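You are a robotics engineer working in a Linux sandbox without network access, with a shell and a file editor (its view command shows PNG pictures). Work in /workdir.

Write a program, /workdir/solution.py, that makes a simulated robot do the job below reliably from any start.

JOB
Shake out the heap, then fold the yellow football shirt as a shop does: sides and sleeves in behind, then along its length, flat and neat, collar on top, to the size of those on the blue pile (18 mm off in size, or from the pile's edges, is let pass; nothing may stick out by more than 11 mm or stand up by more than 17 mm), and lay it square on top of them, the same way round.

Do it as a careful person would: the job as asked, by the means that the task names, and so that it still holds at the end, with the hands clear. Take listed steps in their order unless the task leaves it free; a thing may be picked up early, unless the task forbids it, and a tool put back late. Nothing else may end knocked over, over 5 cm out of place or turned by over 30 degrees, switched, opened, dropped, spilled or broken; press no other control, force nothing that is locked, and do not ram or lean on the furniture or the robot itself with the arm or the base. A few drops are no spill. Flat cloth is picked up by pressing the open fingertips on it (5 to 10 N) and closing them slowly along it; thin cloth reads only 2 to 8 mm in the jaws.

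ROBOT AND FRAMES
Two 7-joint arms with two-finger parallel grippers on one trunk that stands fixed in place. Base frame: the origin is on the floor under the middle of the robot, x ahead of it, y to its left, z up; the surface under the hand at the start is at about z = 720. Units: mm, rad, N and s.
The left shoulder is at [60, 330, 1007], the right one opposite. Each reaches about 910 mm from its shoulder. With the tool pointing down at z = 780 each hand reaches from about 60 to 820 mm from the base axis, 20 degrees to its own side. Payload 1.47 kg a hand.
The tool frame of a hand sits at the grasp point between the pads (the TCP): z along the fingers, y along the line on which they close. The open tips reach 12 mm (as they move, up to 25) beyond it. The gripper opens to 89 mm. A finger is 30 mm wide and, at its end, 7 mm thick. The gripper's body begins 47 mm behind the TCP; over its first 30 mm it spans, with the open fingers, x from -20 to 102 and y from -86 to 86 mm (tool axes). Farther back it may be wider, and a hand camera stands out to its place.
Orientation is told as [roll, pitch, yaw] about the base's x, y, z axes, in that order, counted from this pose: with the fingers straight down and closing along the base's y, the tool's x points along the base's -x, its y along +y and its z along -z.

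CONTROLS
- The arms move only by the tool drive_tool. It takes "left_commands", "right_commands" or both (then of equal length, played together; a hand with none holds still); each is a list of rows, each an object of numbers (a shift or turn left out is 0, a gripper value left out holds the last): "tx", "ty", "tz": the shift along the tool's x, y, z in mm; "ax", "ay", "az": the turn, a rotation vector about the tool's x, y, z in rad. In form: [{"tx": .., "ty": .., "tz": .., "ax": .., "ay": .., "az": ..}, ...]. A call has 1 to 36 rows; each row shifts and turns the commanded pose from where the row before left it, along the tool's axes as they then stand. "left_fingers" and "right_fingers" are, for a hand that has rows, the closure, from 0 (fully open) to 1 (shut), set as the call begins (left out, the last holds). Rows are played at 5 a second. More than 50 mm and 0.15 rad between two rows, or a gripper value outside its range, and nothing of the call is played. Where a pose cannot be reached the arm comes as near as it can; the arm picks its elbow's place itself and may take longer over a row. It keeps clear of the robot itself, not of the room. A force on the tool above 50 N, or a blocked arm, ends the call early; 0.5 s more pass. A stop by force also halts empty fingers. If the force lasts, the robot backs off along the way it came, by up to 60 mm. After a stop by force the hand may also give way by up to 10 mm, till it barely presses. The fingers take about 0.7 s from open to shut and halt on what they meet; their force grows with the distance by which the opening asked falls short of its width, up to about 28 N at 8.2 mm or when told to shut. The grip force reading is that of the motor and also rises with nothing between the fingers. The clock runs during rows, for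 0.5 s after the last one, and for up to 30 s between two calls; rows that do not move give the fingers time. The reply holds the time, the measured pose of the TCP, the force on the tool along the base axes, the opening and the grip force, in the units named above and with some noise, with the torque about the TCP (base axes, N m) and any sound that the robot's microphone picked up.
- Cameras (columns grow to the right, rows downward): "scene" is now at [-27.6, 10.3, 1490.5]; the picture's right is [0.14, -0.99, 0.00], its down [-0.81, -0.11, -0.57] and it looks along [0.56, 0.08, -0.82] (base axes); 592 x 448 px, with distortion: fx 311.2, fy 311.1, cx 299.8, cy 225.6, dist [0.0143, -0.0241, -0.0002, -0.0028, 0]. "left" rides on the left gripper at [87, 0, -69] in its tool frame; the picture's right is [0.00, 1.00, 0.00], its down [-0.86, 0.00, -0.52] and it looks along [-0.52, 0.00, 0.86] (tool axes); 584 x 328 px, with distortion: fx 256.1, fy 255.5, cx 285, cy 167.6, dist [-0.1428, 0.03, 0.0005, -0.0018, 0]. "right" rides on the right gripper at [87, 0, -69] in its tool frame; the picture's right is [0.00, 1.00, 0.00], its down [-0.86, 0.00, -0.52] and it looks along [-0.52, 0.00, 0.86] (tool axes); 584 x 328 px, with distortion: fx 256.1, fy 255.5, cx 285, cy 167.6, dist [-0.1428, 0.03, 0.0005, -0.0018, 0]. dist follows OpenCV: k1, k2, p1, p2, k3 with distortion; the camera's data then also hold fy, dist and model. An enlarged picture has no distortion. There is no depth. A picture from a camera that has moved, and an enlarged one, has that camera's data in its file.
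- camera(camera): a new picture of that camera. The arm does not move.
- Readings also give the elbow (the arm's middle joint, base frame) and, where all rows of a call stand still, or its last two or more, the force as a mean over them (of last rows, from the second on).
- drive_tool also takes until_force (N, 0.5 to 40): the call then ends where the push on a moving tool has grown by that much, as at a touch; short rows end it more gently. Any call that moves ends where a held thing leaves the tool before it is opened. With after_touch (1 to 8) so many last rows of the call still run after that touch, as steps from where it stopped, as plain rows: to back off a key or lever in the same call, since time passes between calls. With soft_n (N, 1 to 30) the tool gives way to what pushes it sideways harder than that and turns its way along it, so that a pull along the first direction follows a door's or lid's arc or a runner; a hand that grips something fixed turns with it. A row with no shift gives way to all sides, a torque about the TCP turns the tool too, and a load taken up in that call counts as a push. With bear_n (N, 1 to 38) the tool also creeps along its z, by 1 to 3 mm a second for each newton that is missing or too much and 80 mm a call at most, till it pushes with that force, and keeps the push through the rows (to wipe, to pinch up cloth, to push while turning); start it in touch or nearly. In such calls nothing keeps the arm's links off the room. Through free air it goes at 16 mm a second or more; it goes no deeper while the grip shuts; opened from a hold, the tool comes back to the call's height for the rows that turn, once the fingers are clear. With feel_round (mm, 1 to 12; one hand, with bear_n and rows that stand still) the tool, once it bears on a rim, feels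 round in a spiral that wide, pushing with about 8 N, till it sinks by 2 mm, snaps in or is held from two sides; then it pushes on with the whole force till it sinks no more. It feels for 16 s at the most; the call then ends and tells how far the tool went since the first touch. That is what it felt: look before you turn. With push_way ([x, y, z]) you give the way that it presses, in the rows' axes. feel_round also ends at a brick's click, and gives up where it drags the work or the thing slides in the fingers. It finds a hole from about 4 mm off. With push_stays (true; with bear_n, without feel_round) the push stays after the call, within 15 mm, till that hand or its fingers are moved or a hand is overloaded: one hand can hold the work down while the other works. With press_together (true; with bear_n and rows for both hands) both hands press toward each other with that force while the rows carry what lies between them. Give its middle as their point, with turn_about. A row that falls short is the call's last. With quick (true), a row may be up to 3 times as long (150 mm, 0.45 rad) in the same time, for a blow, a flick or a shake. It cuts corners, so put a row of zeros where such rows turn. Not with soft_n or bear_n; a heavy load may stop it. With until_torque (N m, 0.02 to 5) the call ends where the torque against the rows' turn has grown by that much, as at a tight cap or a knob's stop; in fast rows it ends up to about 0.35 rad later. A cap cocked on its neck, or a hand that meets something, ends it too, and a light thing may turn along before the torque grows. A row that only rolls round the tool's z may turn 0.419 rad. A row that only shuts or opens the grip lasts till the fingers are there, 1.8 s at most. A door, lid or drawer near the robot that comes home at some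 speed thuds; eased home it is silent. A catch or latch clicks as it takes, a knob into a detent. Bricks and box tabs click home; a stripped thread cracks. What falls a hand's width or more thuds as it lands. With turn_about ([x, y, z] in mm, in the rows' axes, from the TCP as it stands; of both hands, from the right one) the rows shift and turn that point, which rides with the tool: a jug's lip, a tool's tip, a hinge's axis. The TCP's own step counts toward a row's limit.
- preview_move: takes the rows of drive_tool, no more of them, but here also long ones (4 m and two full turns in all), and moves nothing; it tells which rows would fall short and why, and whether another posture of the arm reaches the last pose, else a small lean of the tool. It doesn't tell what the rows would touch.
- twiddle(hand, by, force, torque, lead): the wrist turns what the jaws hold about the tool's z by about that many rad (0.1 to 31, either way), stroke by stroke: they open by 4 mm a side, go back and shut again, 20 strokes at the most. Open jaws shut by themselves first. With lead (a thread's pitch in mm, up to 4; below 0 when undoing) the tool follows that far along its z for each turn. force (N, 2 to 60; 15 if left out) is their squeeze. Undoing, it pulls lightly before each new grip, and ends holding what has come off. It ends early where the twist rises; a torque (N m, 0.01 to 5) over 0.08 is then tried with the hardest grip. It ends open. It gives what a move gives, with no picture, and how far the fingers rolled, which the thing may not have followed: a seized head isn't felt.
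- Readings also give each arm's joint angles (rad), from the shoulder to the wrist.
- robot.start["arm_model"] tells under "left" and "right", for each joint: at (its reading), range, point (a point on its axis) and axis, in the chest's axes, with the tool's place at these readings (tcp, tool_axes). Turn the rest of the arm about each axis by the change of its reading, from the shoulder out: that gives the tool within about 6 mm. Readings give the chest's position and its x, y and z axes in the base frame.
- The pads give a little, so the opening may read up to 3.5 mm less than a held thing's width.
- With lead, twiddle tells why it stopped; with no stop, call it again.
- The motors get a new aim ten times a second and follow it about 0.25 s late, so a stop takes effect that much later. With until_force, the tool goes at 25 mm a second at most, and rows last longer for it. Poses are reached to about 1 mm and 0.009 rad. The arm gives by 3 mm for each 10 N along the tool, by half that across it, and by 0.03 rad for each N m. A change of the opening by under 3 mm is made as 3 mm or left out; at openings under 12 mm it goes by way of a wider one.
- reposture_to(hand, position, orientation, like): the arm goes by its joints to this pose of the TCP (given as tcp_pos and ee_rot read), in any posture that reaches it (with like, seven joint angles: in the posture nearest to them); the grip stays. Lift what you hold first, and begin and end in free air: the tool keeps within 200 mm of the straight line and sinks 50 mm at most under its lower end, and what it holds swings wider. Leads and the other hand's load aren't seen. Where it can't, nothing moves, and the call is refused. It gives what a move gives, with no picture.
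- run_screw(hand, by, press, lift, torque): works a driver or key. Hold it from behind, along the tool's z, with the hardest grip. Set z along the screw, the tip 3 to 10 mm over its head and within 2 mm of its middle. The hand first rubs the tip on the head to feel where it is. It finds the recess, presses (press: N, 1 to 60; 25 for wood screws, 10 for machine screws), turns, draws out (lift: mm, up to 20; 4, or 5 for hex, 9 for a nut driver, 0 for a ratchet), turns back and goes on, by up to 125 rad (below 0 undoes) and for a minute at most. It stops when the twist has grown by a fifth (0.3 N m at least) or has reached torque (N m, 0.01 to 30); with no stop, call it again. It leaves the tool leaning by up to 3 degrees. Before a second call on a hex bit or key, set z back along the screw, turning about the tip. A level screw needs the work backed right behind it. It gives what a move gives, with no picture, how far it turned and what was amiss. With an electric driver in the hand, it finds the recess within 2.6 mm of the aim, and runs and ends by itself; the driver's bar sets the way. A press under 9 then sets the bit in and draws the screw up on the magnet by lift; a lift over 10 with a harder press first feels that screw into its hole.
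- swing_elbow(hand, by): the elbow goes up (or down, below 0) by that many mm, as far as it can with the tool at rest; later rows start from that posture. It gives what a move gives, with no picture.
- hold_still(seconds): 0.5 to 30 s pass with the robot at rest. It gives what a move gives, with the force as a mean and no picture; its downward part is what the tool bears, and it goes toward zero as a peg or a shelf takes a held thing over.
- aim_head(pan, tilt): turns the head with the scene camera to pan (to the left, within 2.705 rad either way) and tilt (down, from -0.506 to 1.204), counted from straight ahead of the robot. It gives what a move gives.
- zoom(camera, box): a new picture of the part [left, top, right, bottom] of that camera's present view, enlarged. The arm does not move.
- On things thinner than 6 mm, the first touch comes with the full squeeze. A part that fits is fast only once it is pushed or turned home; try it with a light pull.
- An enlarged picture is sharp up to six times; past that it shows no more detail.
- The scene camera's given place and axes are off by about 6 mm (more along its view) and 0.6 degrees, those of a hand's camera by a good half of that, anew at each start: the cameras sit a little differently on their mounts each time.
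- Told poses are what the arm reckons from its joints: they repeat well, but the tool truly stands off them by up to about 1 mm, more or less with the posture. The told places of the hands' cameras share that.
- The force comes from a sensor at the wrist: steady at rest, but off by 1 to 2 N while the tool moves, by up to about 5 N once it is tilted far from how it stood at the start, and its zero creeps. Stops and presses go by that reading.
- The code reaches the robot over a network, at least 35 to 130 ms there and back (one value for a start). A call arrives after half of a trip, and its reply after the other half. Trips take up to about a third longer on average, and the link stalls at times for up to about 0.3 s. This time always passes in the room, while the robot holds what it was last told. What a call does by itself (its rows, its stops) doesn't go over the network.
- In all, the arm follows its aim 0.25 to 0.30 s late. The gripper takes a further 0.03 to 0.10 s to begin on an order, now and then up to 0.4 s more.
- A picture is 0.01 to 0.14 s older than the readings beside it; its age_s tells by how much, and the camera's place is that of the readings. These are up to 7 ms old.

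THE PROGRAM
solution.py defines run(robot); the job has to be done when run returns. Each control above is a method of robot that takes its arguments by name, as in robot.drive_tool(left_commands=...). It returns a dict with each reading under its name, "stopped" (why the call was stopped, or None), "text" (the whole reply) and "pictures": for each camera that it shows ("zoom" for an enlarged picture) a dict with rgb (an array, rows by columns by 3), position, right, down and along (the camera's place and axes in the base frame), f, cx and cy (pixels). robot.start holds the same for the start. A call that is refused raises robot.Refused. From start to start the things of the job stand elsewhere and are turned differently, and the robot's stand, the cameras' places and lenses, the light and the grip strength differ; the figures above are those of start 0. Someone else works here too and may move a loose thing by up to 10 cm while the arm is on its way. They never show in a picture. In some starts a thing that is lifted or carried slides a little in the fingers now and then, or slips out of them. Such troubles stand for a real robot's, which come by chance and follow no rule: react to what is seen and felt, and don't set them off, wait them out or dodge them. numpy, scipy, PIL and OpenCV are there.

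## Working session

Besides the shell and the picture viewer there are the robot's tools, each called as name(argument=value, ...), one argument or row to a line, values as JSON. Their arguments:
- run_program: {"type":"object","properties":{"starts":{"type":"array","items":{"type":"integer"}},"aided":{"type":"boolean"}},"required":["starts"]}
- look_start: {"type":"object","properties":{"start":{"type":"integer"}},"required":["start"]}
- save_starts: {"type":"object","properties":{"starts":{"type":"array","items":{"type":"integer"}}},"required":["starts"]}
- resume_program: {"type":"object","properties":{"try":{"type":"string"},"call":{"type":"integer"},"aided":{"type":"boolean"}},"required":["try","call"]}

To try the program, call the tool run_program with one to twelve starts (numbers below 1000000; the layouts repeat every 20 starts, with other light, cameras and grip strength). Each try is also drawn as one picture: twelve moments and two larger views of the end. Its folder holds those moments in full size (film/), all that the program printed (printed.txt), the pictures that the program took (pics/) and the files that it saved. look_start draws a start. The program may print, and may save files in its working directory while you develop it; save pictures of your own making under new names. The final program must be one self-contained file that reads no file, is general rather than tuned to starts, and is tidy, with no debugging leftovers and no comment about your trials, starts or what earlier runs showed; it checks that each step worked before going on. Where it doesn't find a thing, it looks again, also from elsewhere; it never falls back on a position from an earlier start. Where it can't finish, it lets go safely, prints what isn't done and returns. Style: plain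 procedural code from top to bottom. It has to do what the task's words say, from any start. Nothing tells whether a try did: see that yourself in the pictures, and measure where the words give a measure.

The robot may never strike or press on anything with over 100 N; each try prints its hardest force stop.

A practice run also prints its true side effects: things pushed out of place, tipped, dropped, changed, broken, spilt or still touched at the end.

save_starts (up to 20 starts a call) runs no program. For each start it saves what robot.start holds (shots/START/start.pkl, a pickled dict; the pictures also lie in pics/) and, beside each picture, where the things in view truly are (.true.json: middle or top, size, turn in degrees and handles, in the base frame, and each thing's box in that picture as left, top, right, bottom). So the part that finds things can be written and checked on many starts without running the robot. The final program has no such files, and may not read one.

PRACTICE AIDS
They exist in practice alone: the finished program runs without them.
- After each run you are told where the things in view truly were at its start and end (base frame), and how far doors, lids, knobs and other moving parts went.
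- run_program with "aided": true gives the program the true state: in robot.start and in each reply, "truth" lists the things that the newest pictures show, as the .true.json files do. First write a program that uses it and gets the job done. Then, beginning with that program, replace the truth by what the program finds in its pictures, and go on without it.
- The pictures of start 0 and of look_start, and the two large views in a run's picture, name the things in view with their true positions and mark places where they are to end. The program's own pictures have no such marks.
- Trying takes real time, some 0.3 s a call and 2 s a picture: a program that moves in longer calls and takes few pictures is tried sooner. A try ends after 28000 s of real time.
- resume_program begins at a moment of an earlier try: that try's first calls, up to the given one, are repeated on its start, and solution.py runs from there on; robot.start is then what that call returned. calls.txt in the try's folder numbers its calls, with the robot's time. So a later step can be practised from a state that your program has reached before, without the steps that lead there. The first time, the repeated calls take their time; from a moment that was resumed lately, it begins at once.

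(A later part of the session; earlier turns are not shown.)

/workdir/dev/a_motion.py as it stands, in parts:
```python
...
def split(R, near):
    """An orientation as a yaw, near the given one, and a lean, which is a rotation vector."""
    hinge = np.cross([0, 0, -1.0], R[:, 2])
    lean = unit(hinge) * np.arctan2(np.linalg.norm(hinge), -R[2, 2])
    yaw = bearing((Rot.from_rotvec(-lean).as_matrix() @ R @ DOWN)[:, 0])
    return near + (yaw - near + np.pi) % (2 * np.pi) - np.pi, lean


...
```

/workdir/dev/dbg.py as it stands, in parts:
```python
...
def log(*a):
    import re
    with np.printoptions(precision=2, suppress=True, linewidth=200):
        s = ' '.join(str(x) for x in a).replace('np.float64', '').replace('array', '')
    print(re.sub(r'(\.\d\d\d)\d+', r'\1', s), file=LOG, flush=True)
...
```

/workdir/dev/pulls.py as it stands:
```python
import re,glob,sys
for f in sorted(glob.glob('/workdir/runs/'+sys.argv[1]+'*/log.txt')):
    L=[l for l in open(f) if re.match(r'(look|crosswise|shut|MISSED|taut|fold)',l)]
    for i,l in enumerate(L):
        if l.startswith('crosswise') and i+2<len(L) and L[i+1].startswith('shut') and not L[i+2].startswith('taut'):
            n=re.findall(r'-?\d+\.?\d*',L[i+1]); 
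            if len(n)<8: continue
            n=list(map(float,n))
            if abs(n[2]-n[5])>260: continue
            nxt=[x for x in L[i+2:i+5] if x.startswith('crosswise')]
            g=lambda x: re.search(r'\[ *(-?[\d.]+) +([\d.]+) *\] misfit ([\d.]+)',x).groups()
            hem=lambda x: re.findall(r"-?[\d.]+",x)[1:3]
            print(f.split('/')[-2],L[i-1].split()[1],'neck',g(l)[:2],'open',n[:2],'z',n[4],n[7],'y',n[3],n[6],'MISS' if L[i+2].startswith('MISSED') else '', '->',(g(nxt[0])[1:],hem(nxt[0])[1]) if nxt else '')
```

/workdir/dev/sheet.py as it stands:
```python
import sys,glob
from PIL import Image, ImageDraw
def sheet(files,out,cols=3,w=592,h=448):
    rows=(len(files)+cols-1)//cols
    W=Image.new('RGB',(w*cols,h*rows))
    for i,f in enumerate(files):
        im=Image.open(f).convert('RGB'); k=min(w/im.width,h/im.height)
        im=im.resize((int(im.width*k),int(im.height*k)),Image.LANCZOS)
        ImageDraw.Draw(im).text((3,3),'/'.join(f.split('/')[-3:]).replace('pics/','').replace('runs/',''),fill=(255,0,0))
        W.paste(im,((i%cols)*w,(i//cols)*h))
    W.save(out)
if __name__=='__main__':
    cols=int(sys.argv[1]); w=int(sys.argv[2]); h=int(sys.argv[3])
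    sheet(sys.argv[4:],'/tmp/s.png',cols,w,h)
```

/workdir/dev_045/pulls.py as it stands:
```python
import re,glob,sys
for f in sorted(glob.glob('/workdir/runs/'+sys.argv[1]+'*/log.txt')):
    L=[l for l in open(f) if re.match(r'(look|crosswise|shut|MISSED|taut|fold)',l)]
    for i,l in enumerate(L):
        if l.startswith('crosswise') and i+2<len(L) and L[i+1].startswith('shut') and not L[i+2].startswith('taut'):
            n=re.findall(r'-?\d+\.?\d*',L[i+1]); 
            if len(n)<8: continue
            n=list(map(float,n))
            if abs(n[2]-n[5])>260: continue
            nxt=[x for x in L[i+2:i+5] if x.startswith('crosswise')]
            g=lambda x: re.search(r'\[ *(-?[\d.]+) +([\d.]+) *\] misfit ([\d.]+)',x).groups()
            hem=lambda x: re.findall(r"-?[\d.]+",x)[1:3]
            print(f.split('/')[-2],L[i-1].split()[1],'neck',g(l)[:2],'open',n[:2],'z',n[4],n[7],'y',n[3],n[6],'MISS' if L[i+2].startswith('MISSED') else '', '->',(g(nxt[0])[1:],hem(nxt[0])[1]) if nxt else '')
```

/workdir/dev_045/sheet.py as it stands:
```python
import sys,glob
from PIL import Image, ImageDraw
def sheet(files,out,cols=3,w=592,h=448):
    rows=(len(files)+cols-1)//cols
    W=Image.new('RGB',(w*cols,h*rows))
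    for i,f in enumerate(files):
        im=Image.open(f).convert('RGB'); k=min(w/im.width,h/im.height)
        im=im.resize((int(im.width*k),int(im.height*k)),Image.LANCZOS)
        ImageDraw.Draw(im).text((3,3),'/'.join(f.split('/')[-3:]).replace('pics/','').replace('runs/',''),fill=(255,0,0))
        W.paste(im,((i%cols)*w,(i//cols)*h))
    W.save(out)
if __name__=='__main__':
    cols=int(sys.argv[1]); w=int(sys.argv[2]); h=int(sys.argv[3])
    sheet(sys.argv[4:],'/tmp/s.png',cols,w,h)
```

```bash
cd /workdir/dev; cat > ov.sh <<'E'
#!/bin/bash
for d in /workdir/runs/$1*; do echo "== $(basename $d)"; grep -E '^(look|state|taut|crosswise|MISSED|PUT|fold|packet|faults|on pile|REFUSED|shut)|TEXT|STOP' $d/log.txt | python3 -c "
import sys,re
out=''
for l in sys.stdin:
    w=l.split(); n=re.findall(r'-?\d+\.?\d*',l)
    if w[0]=='look': out+=' |%s@%d '%(w[1],float(w[5]))
    elif w[0]=='state': out+=w[1][:4]+('^' if w[1]=='crosswise' and float(w[5])>=300 else '')
    elif w[0]=='taut': out+=' T%d'%float(w[1])
    elif w[0]=='crosswise':
        g=re.search(r'\[ *(-?[\d.]+) +([\d.]+) *\] misfit ([\d.]+)',l).groups(); out+='(hem%d top%d mis%d)'%(float(n[2]),float(g[1]),float(g[2]))
    elif w[0]=='MISSED': out+=' MISS'+','.join(n)
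    elif w[0]=='shut': pass
    elif w[0]=='fold': out+='fold'+w[1]
    elif w[0]=='packet': out+='packet %dx%d'%(float(n[-2]),float(n[-1]))
    elif w[0]=='TEXT': out+=' TEXT#'+w[1]
    elif 'STOP' in l: out+=' STOP'+w[0]
    else: out+=' '+l.strip()[:90]
print(out)
"; done
E
chmod +x ov.sh; ./ov.sh 046; python3 pulls.py 046; python3 judge.py 046
```

```text
== 046_start21
 |1@7 heap |2@31 lift |3@56 draw T558 |4@89 away T558 |5@136 cros^(hem-18 top308 mis80) MISS0.0,2.3 |6@156 cros^(hem-18 top308 mis81) T564 |7@197 away T550 |8@241 cros(hem-49 top345 mis65) MISS2.0,0.0 |9@262 cros(hem-49 top347 mis64) MISS0.0,6.0 |10@285 cros(hem-49 top350 mis63) MISS2.3,0.0 |11@306 cros(hem-49 top350 mis63) T564 |12@345 away T558 |13@390 cros(hem-42 top337 mis68) |14@419 cros(hem-42 top480 mis12) |15@422 fold1 |16@450 fold-1 |17@472  |18@507 packet 194x253 |19@510 heap |20@535 lift |21@564 draw T555 |22@602 away T564
== 046_start23
 |1@7 heap |2@34 lift |3@59 draw T564 |4@92 away |5@118 draw T548 |6@157 away |7@186 draw T558 |8@224 away |9@255 draw T547 |10@287 away T558 |11@331 cros(hem19 top244 mis110) T564 |12@372 away T555 |13@422 cros(hem-18 top304 mis86) |14@450 cros(hem-10 top474 mis14) |15@453 fold1 |16@481 fold-1 |17@506  |18@543 packet 197x239 on pile [-7.9  -1.2   3.52 -2.93] bulge [3.47 2.11] strays -99.0 faults []
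== 046_start24
 |1@7 heap |2@34 lift |3@56 draw T564 |4@96 away T556 |5@140 cros(hem-56 top334 mis70) MISS0.0,7.2 |6@167 cros(hem-56 top340 mis67) MISS0.0,3.0 REFUSED it found no way there; nothing moved |7@190 cros(hem-56 top339 mis67) |8@216 cros(hem-46 top480 mis14) |9@219 fold1 |10@247 fold-1 |11@273  |12@307 packet 212x246 on pile [-0.87  8.43 11.39 -7.82] bulge [4.17 2.66] strays -99.0 faults []
== 046_start28
 |1@6 heap |2@31 lift |3@62 draw T516 |4@99 away |5@124 draw T558 |6@163 away T558 |7@208 cros^(hem0 top263 mis104) T564 |8@245 away T544 |9@288 cros(hem-26 top275 mis104) |10@319 cros(hem-12 top466 mis15) T564 |11@350 away T564 |12@393 cros(hem-29 top324 mis74) |13@419 cros(hem-25 top474 mis18) T564 |14@458 away T546 |15@503 cros(hem-46 top346 mis62) |16@531 cros(hem-46 top480 mis18) T564 |17@565 away T550 |18@609 cros(hem-42 top339 mis66) MISS0.0,3.6 |19@634 cros(hem-42 top342 mis64)
== 046_start31
 |1@7 heap |2@32 lift |3@56 draw T564 |4@92 away T550 |5@140 cros^(hem-44 top303 mis84) T564 |6@183 away T550 |7@231 cros(hem-54 top339 mis69) MISS0.0,6.6 |8@258 cros(hem-46 top335 mis71) MISS0.0,4.5 |9@280 cros(hem-42 top336 mis71) MISS0.0,6.3 |10@307 cros(hem-43 top341 mis69) T564 |11@345 away T550 |12@390 cros(hem-52 top347 mis62) MISS0.0,3.1 |13@413 cros(hem-52 top350 mis61) MISS0.0,4.5 |14@434 cros(hem-52 top354 mis60) MISS0.0,2.1 |15@457 cros(hem-52 top360 mis58) T564 |16@492 away T550 |17@533 cros(hem-44 top341 mis66) |18@562 cros(hem-44 top475 mis14) |19@566 fold1 |20@589 fold-1 |21@612 
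== 046_start32
 |1@6 heap |2@34 lift |3@56 draw T506 |4@93 away |5@123 draw T526 |6@156 away |7@182 draw T564 |8@218 away |9@246 draw T501 |10@280 away |11@309 draw T552 |12@347 away |13@377 draw T422 |14@415 away |15@440 draw T564 |16@477 away T564 |17@516 cros^(hem-27 top300 mis85) T564 |18@550 away T550 |19@593 cros(hem-44 top300 mis86) |20@619 cros(hem-38 top474 mis11) |21@622 fold1
== 046_start34
 |1@7 heap |2@30 lift |3@53 draw T564 |4@91 away T558 |5@131 cros^(hem-29 top298 mis87) T564 |6@167 away T550 |7@207 cros(hem-50 top338 mis68) |8@232 cros(hem-50 top477 mis14) |9@235 fold1 |10@256 fold-1 |11@283  |12@317 packet 193x245 |13@320 heap |14@345 lift |15@374 draw T564 |16@412 away T535 |17@454 cros(hem-55 top341 mis66) |18@484 cros(hem-45 top478 mis10) |19@488 fold1 |20@513 fold-1 |21@539  |22@573 packet 201x259 on pile [-0.17  8.78  0.54  3.22] bulge [7.6  4.02] strays -99.0 faults []
== 046_start36
 |1@7 heap |2@33 lift |3@64 draw T541 |4@102 away |5@132 draw T534 |6@172 away |7@203 draw T548 |8@242 away |9@273 draw T524 |10@312 away T536 |11@355 cros(hem15 top250 mis108) T564 |12@398 away T538 |13@441 cros(hem-17 top301 mis86) |14@468 cros(hem0 top460 mis20) T564 |15@507 away STOP#265 T550 |16@547 cros(hem-28 top306 mis84) |17@573 cros(hem-22 top474 mis14) |18@577 fold1 |19@601 fold-1 |20@629 
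== 046_start42
 |1@7 heap |2@31 lift |3@61 draw T564 |4@95 away T558 |5@143 cros^(hem-33 top301 mis88) T564 |6@182 away T558 |7@227 cros(hem-45 top302 mis84) |8@255 cros(hem-38 top474 mis12) |9@259 fold1 |10@281 fold-1 |11@308  |12@344 packet 189x243 |13@347 heap |14@371 lift |15@395 draw T534 |16@435 away |17@460 draw T564 |18@501 away |19@526 draw T556 |20@561 away T564 |21@603 cros(hem-38 top326 mis72) |22@633 cros(hem-35 top475 mis14) |23@636 fold1
== 046_start45
 |1@7 heap |2@31 lift |3@55 draw T508 |4@92 away |5@117 draw T564 |6@155 away T550 |7@200 cros^(hem-51 top319 mis77) T564 |8@240 away T538 |9@283 cros(hem-60 top353 mis58) |10@308 cros(hem-54 top478 mis12) |11@312 fold1 |12@336 fold-1 |13@359  |14@393 packet 192x240 |15@397 heap |16@419 lift |17@446 draw T564 |18@485 away |19@509 draw T564 |20@542 away T550 |21@585 cros^(hem-50 top310 mis81) T564 |22@622 away
== 046_start55
 |1@7 heap |2@35 lift |3@58 draw T564 |4@97 away T550 |5@143 cros^(hem-53 top328 mis72) T564 |6@182 away T550 |7@228 cros(hem-56 top353 mis61) MISS1.4,0.0 |8@253 cros(hem-56 top355 mis60) |9@282 cros(hem-50 top485 mis16) T564 |10@316 away T558 |11@358 cros(hem-48 top330 mis71) |12@381 cros(hem-48 top482 mis15) |13@385 fold1 |14@412 fold-1 |15@434  |16@468 packet 202x254 on pile [ 8.5 -3.5 -3.  -5. ] bulge [ 1. 13.] strays -99.0 faults ['a part of it sticks out']
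== 046_start57
 |1@7 heap |2@31 lift |3@54 draw T564 |4@94 away T558 |5@139 cros^(hem-50 top321 mis76) T564 |6@173 away T558 |7@216 cros(hem-47 top346 mis64) |8@245 cros(hem-48 top478 mis18) T564 |9@282 away T550 |10@329 cros(hem-46 top330 mis73) |11@354 cros(hem-45 top480 mis14) |12@357 fold1 |13@379 fold-1 |14@408  |15@443 packet 193x235 |16@446 heap |17@471 lift |18@495 draw T564 |19@531 away |20@557 draw T558 |21@594 away |22@625 draw
046_start21 8 neck ('9.24', '345.59') open [2.0, 0.0] z 721.12 721.25 y 266.04 266.64 MISS -> (('347.86', '64.498'), '-49.3')
046_start21 9 neck ('8.15', '347.86') open [0.0, 6.0] z 720.82 721.96 y 258.53 268.7 MISS -> (('350.17', '63.150'), '-49.36')
046_start21 10 neck ('6.83', '350.17') open [2.3, 0.0] z 721.32 721.15 y 266.51 279.51 MISS -> (('350.84', '63.906'), '-49.32')
046_start21 13 neck ('1.74', '337.39') open [2.0, 6.8] z 721.12 721.88 y 267.98 268.25  -> (('480.03', '12.649'), '-42.03')
046_start23 13 neck ('3.12', '304.45') open [6.5, 2.3] z 724.89 721.16 y 251.11 265.82  -> (('474.1', '14.0'), '-10.9')
046_start24 5 neck ('-7.3', '334.92') open [0.0, 7.2] z 720.83 722.07 y 253.76 251.16 MISS -> (('340.62', '67.052'), '-56.55')
046_start24 6 neck ('-9.88', '340.62') open [0.0, 3.0] z 720.41 721.04 y 251.7 253.21 MISS -> (('339.65', '67.675'), '-56.53')
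046_start24 7 neck ('-9.51', '339.65') open [2.7, 3.4] z 721.03 720.85 y 252.14 262.64  -> (('480.66', '14.0'), '-46.34')
046_start28 9 neck ('-14.38', '275.74') open [6.8, 3.6] z 723.59 721.67 y 218.86 240.86  -> (('466.32', '15.231'), '-12.2')
046_start28 12 neck ('-3.28', '324.45') open [2.5, 3.2] z 721.58 721.61 y 261.03 270.84  -> (('474.46', '18.0'), '-25.85')
046_start28 15 neck ('-1.1', '346.29') open [4.7, 3.2] z 721.32 721.89 y 269.93 277.39  -> (('480.94', '18.110'), '-46.09')
046_start28 18 neck ('-0.56', '339.2') open [0.0, 3.6] z 720.82 721.79 y 266.48 273.42 MISS -> (('342.52', '64.560'), '-42.17')
046_start31 7 neck ('5.07', '339.58') open [0.0, 6.6] z 721.91 721.78 y 244.39 271.07 MISS -> (('335.21', '71.805'), '-46.02')
046_start31 8 neck ('5.58', '335.21') open [0.0, 4.5] z 722.02 721.69 y 244.21 267.82 MISS -> (('336.92', '71.805'), '-42.89')
046_start31 9 neck ('8.74', '336.92') open [0.0, 6.3] z 721.12 721.39 y 257.2 276.24 MISS -> (('341.15', '69.856'), '-43.06')
046_start31 12 neck ('0.95', '347.7') open [0.0, 3.1] z 721.01 722.0 y 264.12 270.35 MISS -> (('350.56', '61.351'), '-52.49')
046_start31 13 neck ('2.52', '350.56') open [0.0, 4.5] z 721.11 721.9 y 264.89 267.48 MISS -> (('354.68', '60.166'), '-52.51')
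046_start31 14 neck ('3.97', '354.68') open [0.0, 2.1] z 721.21 721.18 y 273.65 278.26 MISS -> (('360.58', '58.309'), '-52.52')
046_start31 17 neck ('0.76', '341.6') open [2.4, 5.9] z 721.52 721.9 y 269.24 268.53  -> (('475.56', '14.142'), '-44.42')
046_start32 19 neck ('0.8', '300.53') open [2.0, 7.6] z 723.9 724.87 y 226.07 226.82  -> (('474.38', '11.313'), '-38.09')
046_start34 7 neck ('3.84', '338.35') open [1.9, 4.1] z 721.12 723.29 y 259.44 266.55  -> (('477.76', '14.142'), '-50.51')
046_start34 17 neck ('13.15', '341.68') open [3.1, 5.5] z 721.32 723.8 y 263.92 253.37  -> (('478.22', '10.770'), '-45.6')
046_start36 13 neck ('-4.3', '301.03') open [2.5, 3.2] z 724.5 721.95 y 251.17 265.16  -> (('460.49', '20.591'), '-0.95')
046_start36 16 neck ('4.85', '306.56') open [2.2, 4.0] z 723.48 721.87 y 245.01 261.37  -> (('474.68', '14.0'), '-22.52')
046_start42 7 neck ('-4.54', '302.29') open [3.2, 2.8] z 724.61 724.76 y 225.87 231.64  -> (('474.34', '12.165'), '-38.96')
046_start42 21 neck ('-1.88', '326.71') open [6.0, 4.4] z 721.77 721.1 y 252.66 267.94  -> (('475.75', '14.142'), '-35.04')
046_start45 9 neck ('3.9', '353.36') open [2.6, 5.3] z 721.41 721.19 y 266.61 267.32  -> (('478.57', '12.165'), '-54.45')
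046_start55 7 neck ('2.57', '353.03') open [1.4, 0.0] z 721.21 720.95 y 264.86 272.67 MISS -> (('355.3', '60.166'), '-56.8')
046_start55 8 neck ('3.16', '355.3') open [2.5, 4.7] z 721.51 721.55 y 259.96 272.05  -> (('485.37', '16.0'), '-50.5')
046_start55 11 neck ('3.29', '330.81') open [2.2, 3.6] z 722.24 721.51 y 250.54 258.65  -> (('482.89', '15.231'), '-48.83')
046_start57 7 neck ('6.37', '346.28') open [2.0, 6.0] z 720.91 721.89 y 274.07 269.6  -> (('478.12', '18.0'), '-48.04')
046_start57 10 neck ('11.1', '330.43') open [1.6, 2.8] z 720.85 721.71 y 254.47 256.87  -> (('480.54', '14.142'), '-45.41')
046_start23  203 x 252  turn 0.0 | L -2 R -10 near +0 far +7 | out L 3 R 1 n 4  z med 782 top 793 true 796 | pile est off u -5 v 1 -1.7
046_start24  218 x 252  turn 0.0 | L +6 R -4 near -7 far +14 | out L 3 R 1 n 5  z med 788 top 796 true 794 | pile est off u -1 v 2 0.0
046_start34  223 x 248  turn 0.0 | L +10 R -2 near +3 far +0 | out L 6 R 2 n 3  z med 782 top 794 true 798 | pile est off u 3 v -6 0.6
046_start55  220 x 240  turn 0.0 | L -6 R +10 near -3 far -2 | out L 1 R 12 n 2  z med 787 top 799 true 797 | pile est off u 5 v 1 1.0
```

View /tmp/s.png

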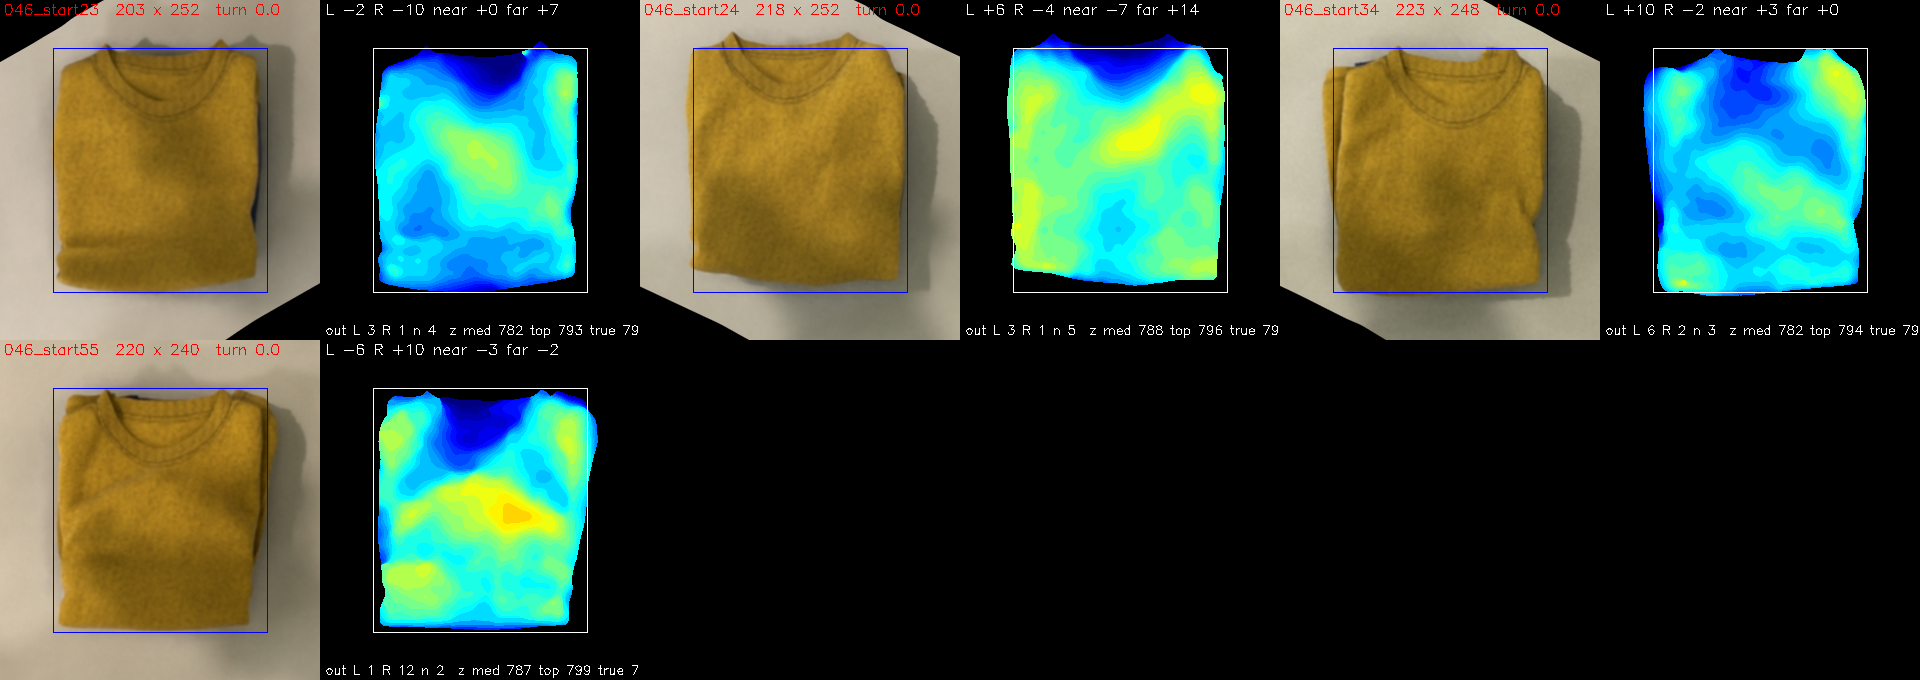

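```bash
cd /workdir/dev; R=../runs/046_start; grep -hE "^(fold|packet|strip)|^ \[" ${R}{21,23,24,34,42,45,55,57}/log.txt | sed 's/\.[0-9]*//g' | cut -c1-150; python3 sheet.py 4 480 357 ${R}21/m1{5,6,7,8}.png ${R}42/m{09,10,11,12}.png ${R}45/m1{1,2,3,4}.png ${R}24/m{09,10,11,12}.png
```

```text
fold 1 tip ((266), (355)) edge 173 line 100 117 neck [  5 478]
fold -1 tip ((-229), (354)) edge -134 line -61 -73 neck [ 31 480]
strip [[-93 -95 -94 -93 -93   -92 -91 -92 -94 -95 -94]
 [ 85  90   92  93  96  96  95  94  93  91  86 ]] [-17 481]
packet (([500, 327]), ([0, 1  ])) [(194), (253)]
fold 1 tip ((263), (355)) edge 172 line 100 112 neck [ -0 474]
fold -1 tip ((-230), (353)) edge -134 line -62 -73 neck [ 30 474 ]
strip [[-98 -98 -99 -97  -98 -96 -97 -97 -96 -98 -99]
 [ 90  94  97  99  98 100  99  97  96  98  93]] [-13 472]
packet (([496, 352]), ([-0,  1  ])) [(197), (239)]
fold 1 tip ((252), (382)) edge 173 line 100 100 neck [-15 478]
fold -1 tip ((-220), (339)) edge -132 line -62 -79 neck [ 25 478 ]
strip [[ -99 -102 -103 -104 -107 -106 -105 -104 -105 -102  -99]
 [  99  102  103  104  105  106  105  102  103  104  103]] [ -0 481]
packet (([483, 316]), ([-0,  1  ])) [(212), (246)]
fold 1 tip ((254), (374)) edge 172 line 100 112 neck [ -1 477]
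fold -1 tip ((-231), (371)) edge -138 line -55 -73 neck [ 28 478]
strip [[-94 -94 -94 -92 -90 -92 -93   -93 -95 -95 -95]
 [ 90  92  94  94  94  94   94  91  93  93  95]] [-17  476]
packet (([504, 318]), ([0, 1])) [(193), (245)]
fold 1 tip ((261), (352)) edge 173 line 100 120 neck [  9 477]
fold -1 tip ((-230), (367)) edge -138 line -57 -71 neck [ 32 477]
strip [[ -99 -100  -99  -98  -96   -95  -96  -97   -98  -99  -97]
 [  94   96   98   99   98   99  103  100   97   94   87]] [-15 472]
packet (([507, 330]), ([0, 1  ])) [(201), (259)]
fold 1 tip ((259), (373)) edge 176 line 100 108 neck [ -5 473]
fold -1 tip ((-234), (364)) edge -141 line -54 -70 neck [ 31 477  ]
strip [[-90 -90 -89 -89 -88  -88 -87 -89 -91 -94  -96]
 [ 86  86  89  89  90  90  91  87  88    90  88]] [-24 477]
packet (([502, 331]), ([0, 1])) [(189), (243)]
fold 1 tip ((258), (376)) edge 173 line 100 95 neck [-21  475]
fold 1 tip ((256), (374)) edge 174 line 100 108 neck [ -6 476]
fold -1 tip ((-231), (373)) edge -133 line -56 -72 neck [ 31 477]
strip [[-91 -92 -93 -93 -92 -91  -93 -94 -95 -96 -96]
 [ 85   88  91  93  94  93  94    92  95  94  90]] [-13 474]
packet (([500 , 304]), ([-0,  1  ])) [(192), (240)]
fold 1 tip ((260), (377)) edge 170 line 100 109 neck [ -4  482]
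fold -1 tip ((-232), (358)) edge -133 line -63 -73 neck [ 30 480]
strip [[ -99 -101 -101 -100  -98  -96  -98  -96 -100 -100  -97]
 [  93   98  100  100  100  100   98   96   99   99   97]] [-10 481]
packet (([505, 328]), ([0, 1  ])) [(202), (254)]
fold 1 tip ((269), (356)) edge 174 line 100 118 neck [  7 480]
fold -1 tip ((-232), (376)) edge -139 line -56 -70 neck [ 32 481]
strip [[-104 -104  -98  -92  -90  -87   -89  -91  -93  -92   -92]
 [  80    86   90   92   93     93   91   91   91    90   86]] [-17 474]
packet (([509, 316]), ([-0,  1  ])) [(193), (235)]
```

View /tmp/s.png

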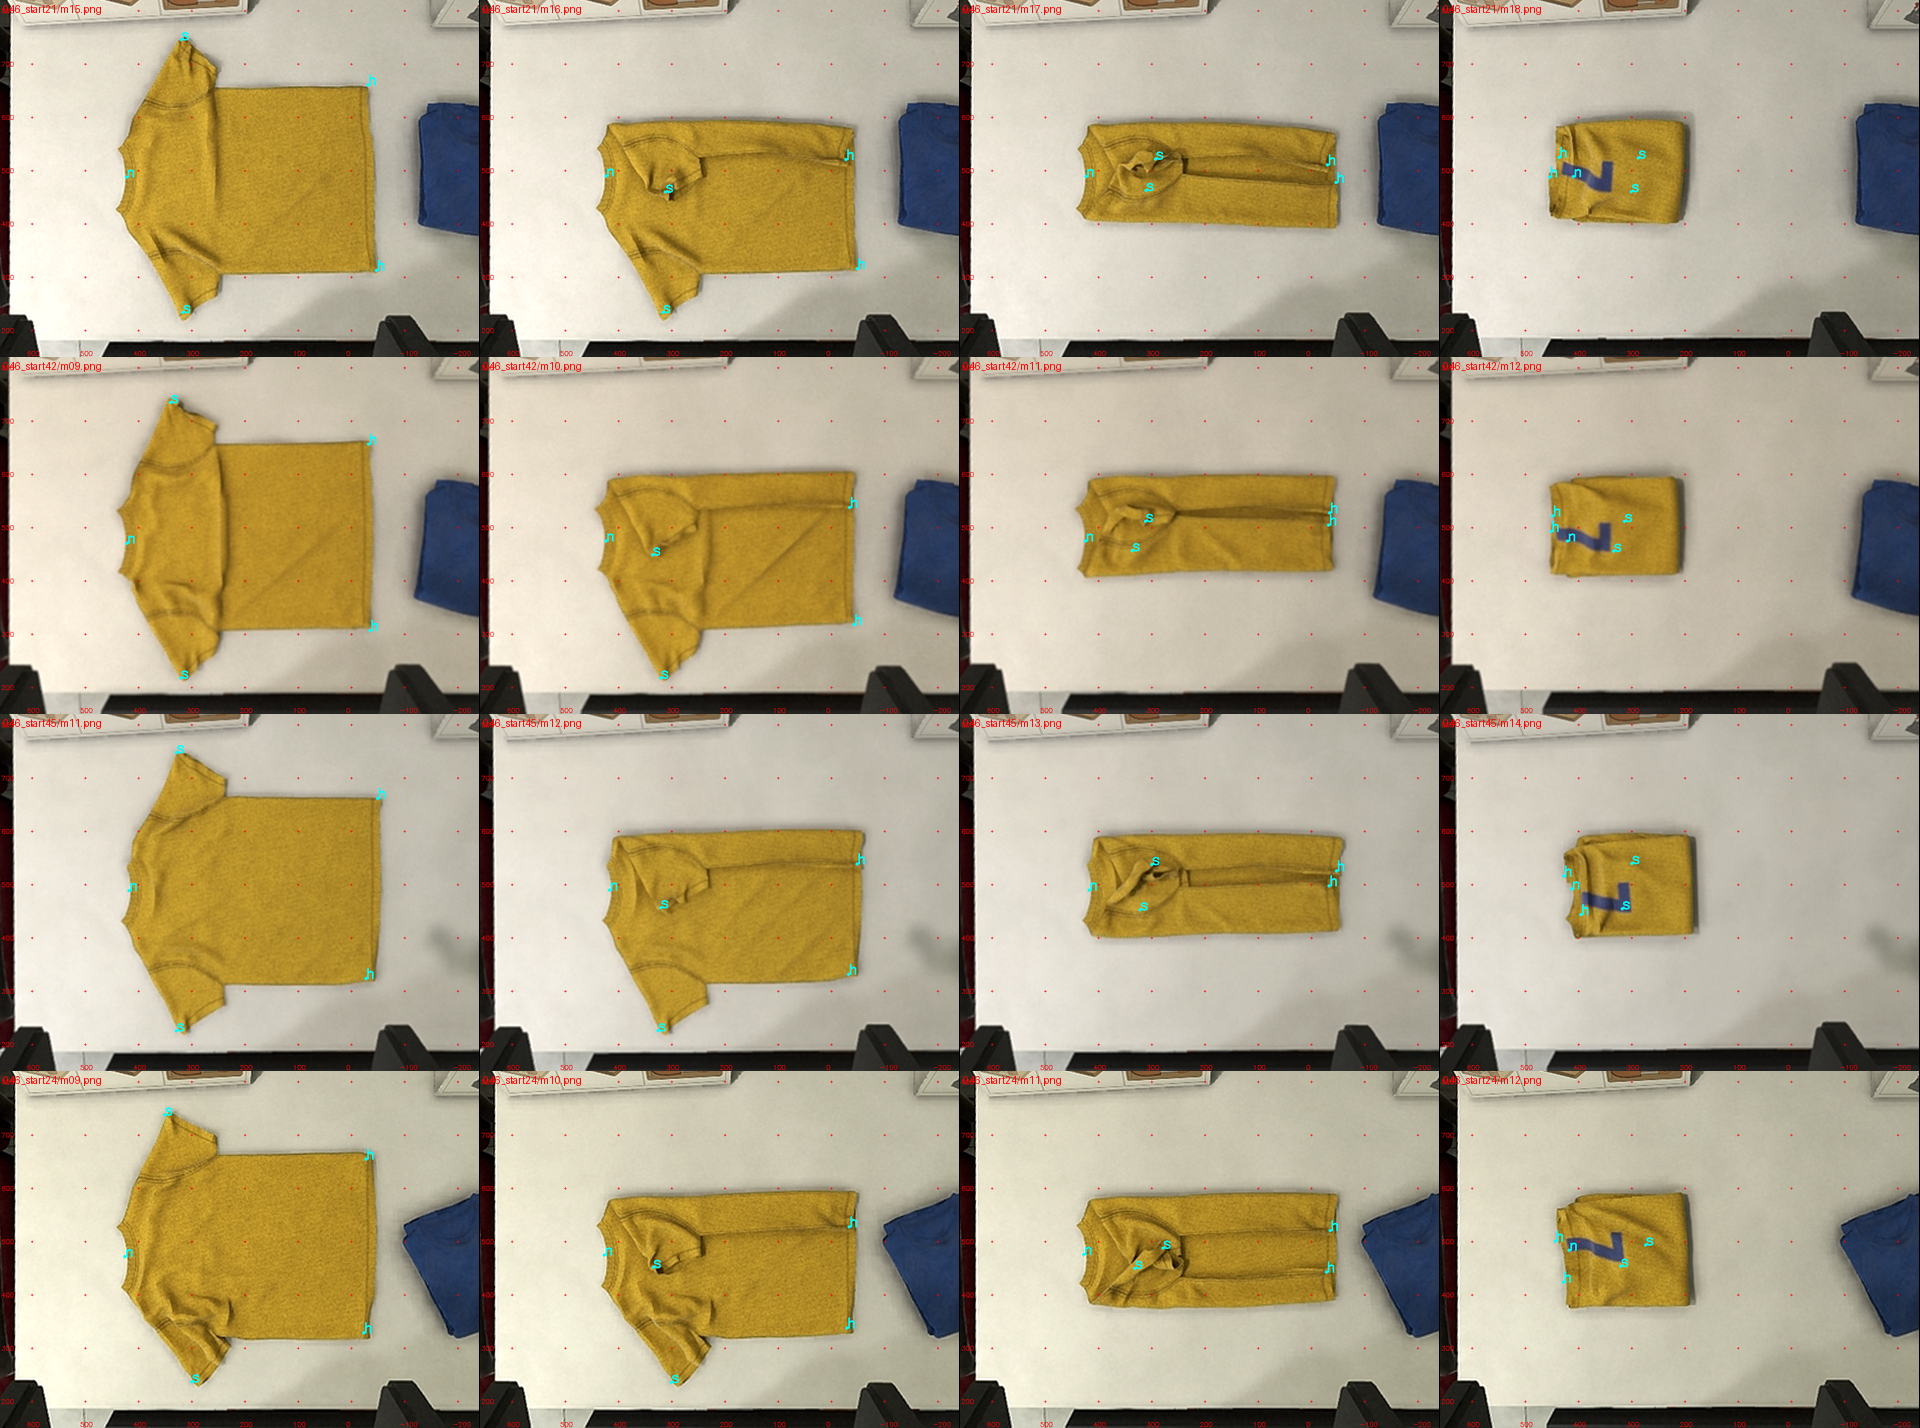

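```bash
cd /workdir/dev; python3 - <<'E'
from PIL import Image, ImageDraw
R='/workdir/runs/'
items=[('046_start42',10),('046_start42',11),('046_start45',12),('046_start45',13),('046_start23',16),('046_start23',17),('046_start55',14),('046_start55',15),('046_start34',10),('046_start34',11),('045_start26',10),('045_start26',11)]
W=Image.new('RGB',(4*480,3*600))
for i,(r,k) in enumerate(items):
    im=Image.open(R+r+'/m%02d.png'%k).crop((660-490,820-620,660-170,820-220)).resize((480,600),Image.LANCZOS)
    ImageDraw.Draw(im).text((3,3),r+' %d'%k,fill=(255,0,0)); W.paste(im,((i%4)*480,(i//4)*600))
W.save('/tmp/s.png')
E
awk '/^look 10 /,/^look 11 /' ../runs/046_start42/log.txt | cut -c1-200; for r in 044_start0 043_start0 046_start42 041_start3; do grep -E '^  #[0-9]+ t=' ../runs/$r/log.txt | sed -n '1p;$p' | cut -c1-40; done
```

```text
look 10 call 151 t 281.1
fold -1 tip ((-234.790), (364.275)) edge -141.385 line -54.966 -70.315 neck [ 31.72 477.  ]
  #152 t=285.0 r=1931 drive_tool {'left_fingers': 0.7, 'right_fingers': 0.7, 'left_commands': 12, 'right_commands': 12, 'quick': True} 
        l [238.2, 318.3, 810.5] [0.0, 0.361, 0.604] F [-0.4, -0.1, 0.2] o 26.8 q [0.737, -0.773, -1.03, 2.944, -0.511, 1.08, -2.227] e [-47.2, 488.1, 1236.0]
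        r [331.3, -26.3, 806.3] [0.004, 0.002, -1.533] F [-0.1, -0.1, 0.0] o 26.8 q [0.445, 0.087, 0.393, 2.473, -0.061, 0.585, -0.723] e [117.9, -280.1, 1294.9]
  #153 t=286.1 r=1934 drive_tool {'left_commands': 2, 'right_commands': 2} 
        l [239.8, 318.9, 760.2] [0.005, 0.396, 0.606] F [0.0, -0.3, 0.6] o 26.8 q [0.962, -0.517, -1.309, 2.944, -0.494, 0.813, -2.321] e [25.9, 467.9, 1268.1]
        r [331.3, -26.2, 754.9] [0.002, 0.002, -1.531] F [0.1, -0.2, -0.2] o 26.8 q [0.471, 0.244, 0.346, 2.48, -0.197, 0.435, -0.625] e [157.9, -259.9, 1279.0]
  #154 t=287.5 r=1944 drive_tool {'left_commands': 4, 'right_commands': 4, 'bear_n': 6} 
        l [237.1, 316.8, 751.5] [0.003, 0.394, 0.606] F [-0.1, -0.3, 0.8] o 26.8 q [1.005, -0.48, -1.354, 2.958, -0.49, 0.759, -2.332] e [36.0, 463.1, 1272.1]
        r [332.4, -26.1, 747.0] [0.007, 0.003, -1.532] F [-0.9, -0.7, 4.6] o 27.2 q [0.482, 0.269, 0.33, 2.48, -0.225, 0.408, -0.602] e [164.2, -257.1, 1276.0]
  #155 t=293.3 r=2009 drive_tool {'left_fingers': 1.0, 'right_fingers': 1.0, 'left_commands': 2, 'right_commands': 2, 'bear_n': 6} 
        l [237.2, 316.3, 749.7] [-0.002, 0.391, 0.604] F [-0.5, -0.8, 9.0] o 3.6 q [1.014, -0.473, -1.367, 2.962, -0.49, 0.742, -2.337] e [38.1, 463.0, 1272.8]
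        r [333.1, -25.6, 746.9] [0.009, 0.0, -1.536] F [0.4, 0.3, 5.9] o 2.4 q [0.485, 0.272, 0.326, 2.475, -0.23, 0.412, -0.593] e [164.0, -256.0, 1276.0]
shut [3.6, 2.4] [([229.07, 310.63, 725.66]), ([333.33, -25.59, 720.9 ])] [([-0.23,  0.33,  0.  ]), ([0., 0., 0.])]
  #156 t=294.1 r=2018 drive_tool {'left_commands': 1, 'right_commands': 1} 
        l [236.1, 315.9, 769.6] [0.005, 0.407, 0.606] F [-0.5, -0.5, 0.2] o 3.6 q [0.902, -0.565, -1.241, 2.95, -0.492, 0.873, -2.304] e [9.9, 473.0, 1263.0]
        r [331.0, -26.3, 765.1] [-0.005, 0.002, -1.538] F [-0.1, 0.1, -0.3] o 2.4 q [0.454, 0.215, 0.368, 2.477, -0.159, 0.473, -0.649] e [150.9, -264.9, 1283.0]
  #157 t=299.6 r=2072 drive_tool {'left_commands': 24, 'right_commands': 24} 
        l [528.2, 315.7, 766.8] [0.005, -0.002, 2.602] F [0.0, -0.6, 0.8] o 3.6 q [0.716, 0.445, -0.677, 2.227, 0.489, 0.621, -0.86] e [205.0, 247.9, 1254.0]
        r [467.7, -19.4, 756.3] [-0.005, 0.002, -1.536] F [-0.1, 0.4, 0.6] o 2.4 q [0.379, 0.496, 0.274, 2.065, -0.218, 0.613, -0.805] e [225.2, -249.2, 1241.0]
  #158 t=300.8 r=2085 drive_tool {'left_fingers': 0.7, 'right_fingers': 0.7, 'left_commands': 1, 'right_commands': 1} 
        l [527.3, 315.2, 766.3] [0.005, 0.0, 2.601] F [0.2, -0.3, 0.4] o 26.4 q [0.717, 0.443, -0.675, 2.231, 0.49, 0.618, -0.86] e [204.0, 248.0, 1254.1]
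        r [467.6, -19.9, 756.0] [-0.005, 0.002, -1.536] F [-0.3, -0.3, 0.0] o 26.4 q [0.379, 0.494, 0.274, 2.066, -0.218, 0.611, -0.805] e [225.2, -249.2, 1241.0]
  #159 t=302.6 r=2100 drive_tool {'left_commands': 2, 'right_commands': 2} 
        l [527.8, 314.0, 856.3] [0.005, 0.0, 2.601] F [0.0, 0.1, 0.1] o 26.8 q [0.836, 0.215, -0.822, 2.199, 0.222, 0.81, -0.67] e [153.9, 283.9, 1286.0]
        r [467.9, -20.8, 846.0] [-0.005, 0.002, -1.536] F [-0.1, 0.1, -0.3] o 26.4 q [0.332, 0.309, 0.333, 2.035, -0.129, 0.822, -0.866] e [183.0, -269.1, 1270.8]
  #160 t=303.6 r=2102 drive_tool {'left_commands': 1, 'right_commands': 1} 
        l [527.5, 314.4, 862.6] [0.005, -0.002, 2.602] F [0.1, -0.1, 0.1] o 26.8 q [0.841, 0.199, -0.829, 2.196, 0.204, 0.826, -0.658] e [151.2, 286.9, 1286.9]
        r [468.3, -20.4, 862.3] [-0.005, 0.002, -1.538] F [0.0, -0.4, -0.1] o 26.4 q [0.328, 0.283, 0.339, 2.019, -0.117, 0.862, -0.874] e [177.1, -271.8, 1274.9]
  #161 t=305.2 r=2105 reposture_to {'hand': 'right', 'like': [0.3, -0.49, 0, 2.15, 0, 1.47, -1.3], 'position': [(380.0), (-230.0), (1086.0)], 'orientation': [(0.0), (0.0), (-1.570)]} 
        r [379.7, -230.1, 1086.5] [0.004, 0.001, -1.571] F [-0.1, 0.0, 0.2] o 26.4 q [0.274, -0.487, 0.023, 2.159, 0.01, 1.464, -1.278] e [-27.7, -353.0, 1291.1]
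  #162 t=307.2 r=2108 reposture_to {'hand': 'left', 'like': [0.2, -0.2, 0, 1.26, -0.08, 1.72, 0.18], 'position': [(470.084), (270.0), (1330.423)], 'orientation': [(0.0), (0.349), (3.141)]} 
        l [470.2, 269.4, 1330.1] [0.004, 0.351, -3.14] F [0.1, 0.0, 0.1] o 26.8 q [0.211, -0.192, -0.019, 1.264, -0.068, 1.724, 0.171] e [56.0, 331.9, 1305.0]
  #163 t=308.6 r=2110 drive_tool {'left_fingers': 0.0, 'left_commands': 2} 
        l [470.4, 269.4, 1330.0] [0.002, 0.349, -3.14] F [0.3, -0.1, 0.0] o 88.4 q [0.211, -0.19, -0.021, 1.262, -0.068, 1.724, 0.171] e [56.0, 331.9, 1305.0]
  #164 zoom {'camera': 'left', 'box': [120, 10, 470, 260]}
        truth [[528.0, -34.0, 731.0], [505.0, -32.0, 732.0], [512.0, 312.0, 759.0], [457.0, 337.0, 739.0]] neck [475.0, 425.0, 722.0] open 0.47 top 764.0
look 11 call 164 t 308.6
  #1 t=249.1 r=2 reposture_to {'hand': '
  #71 t=335.9 r=240 drive_tool {'right_c
  #1 t=249.1 r=1 reposture_to {'hand': '
  #90 t=353.0 r=327 drive_tool {'right_c
  #1 t=2.1 r=2 reposture_to {'hand': 'ri
  #352 t=642.5 r=4337 drive_tool {'left_
  #1 t=2.1 r=1 reposture_to {'hand': 'ri
  #38 t=86.7 r=74 reposture_to {'hand': 
```

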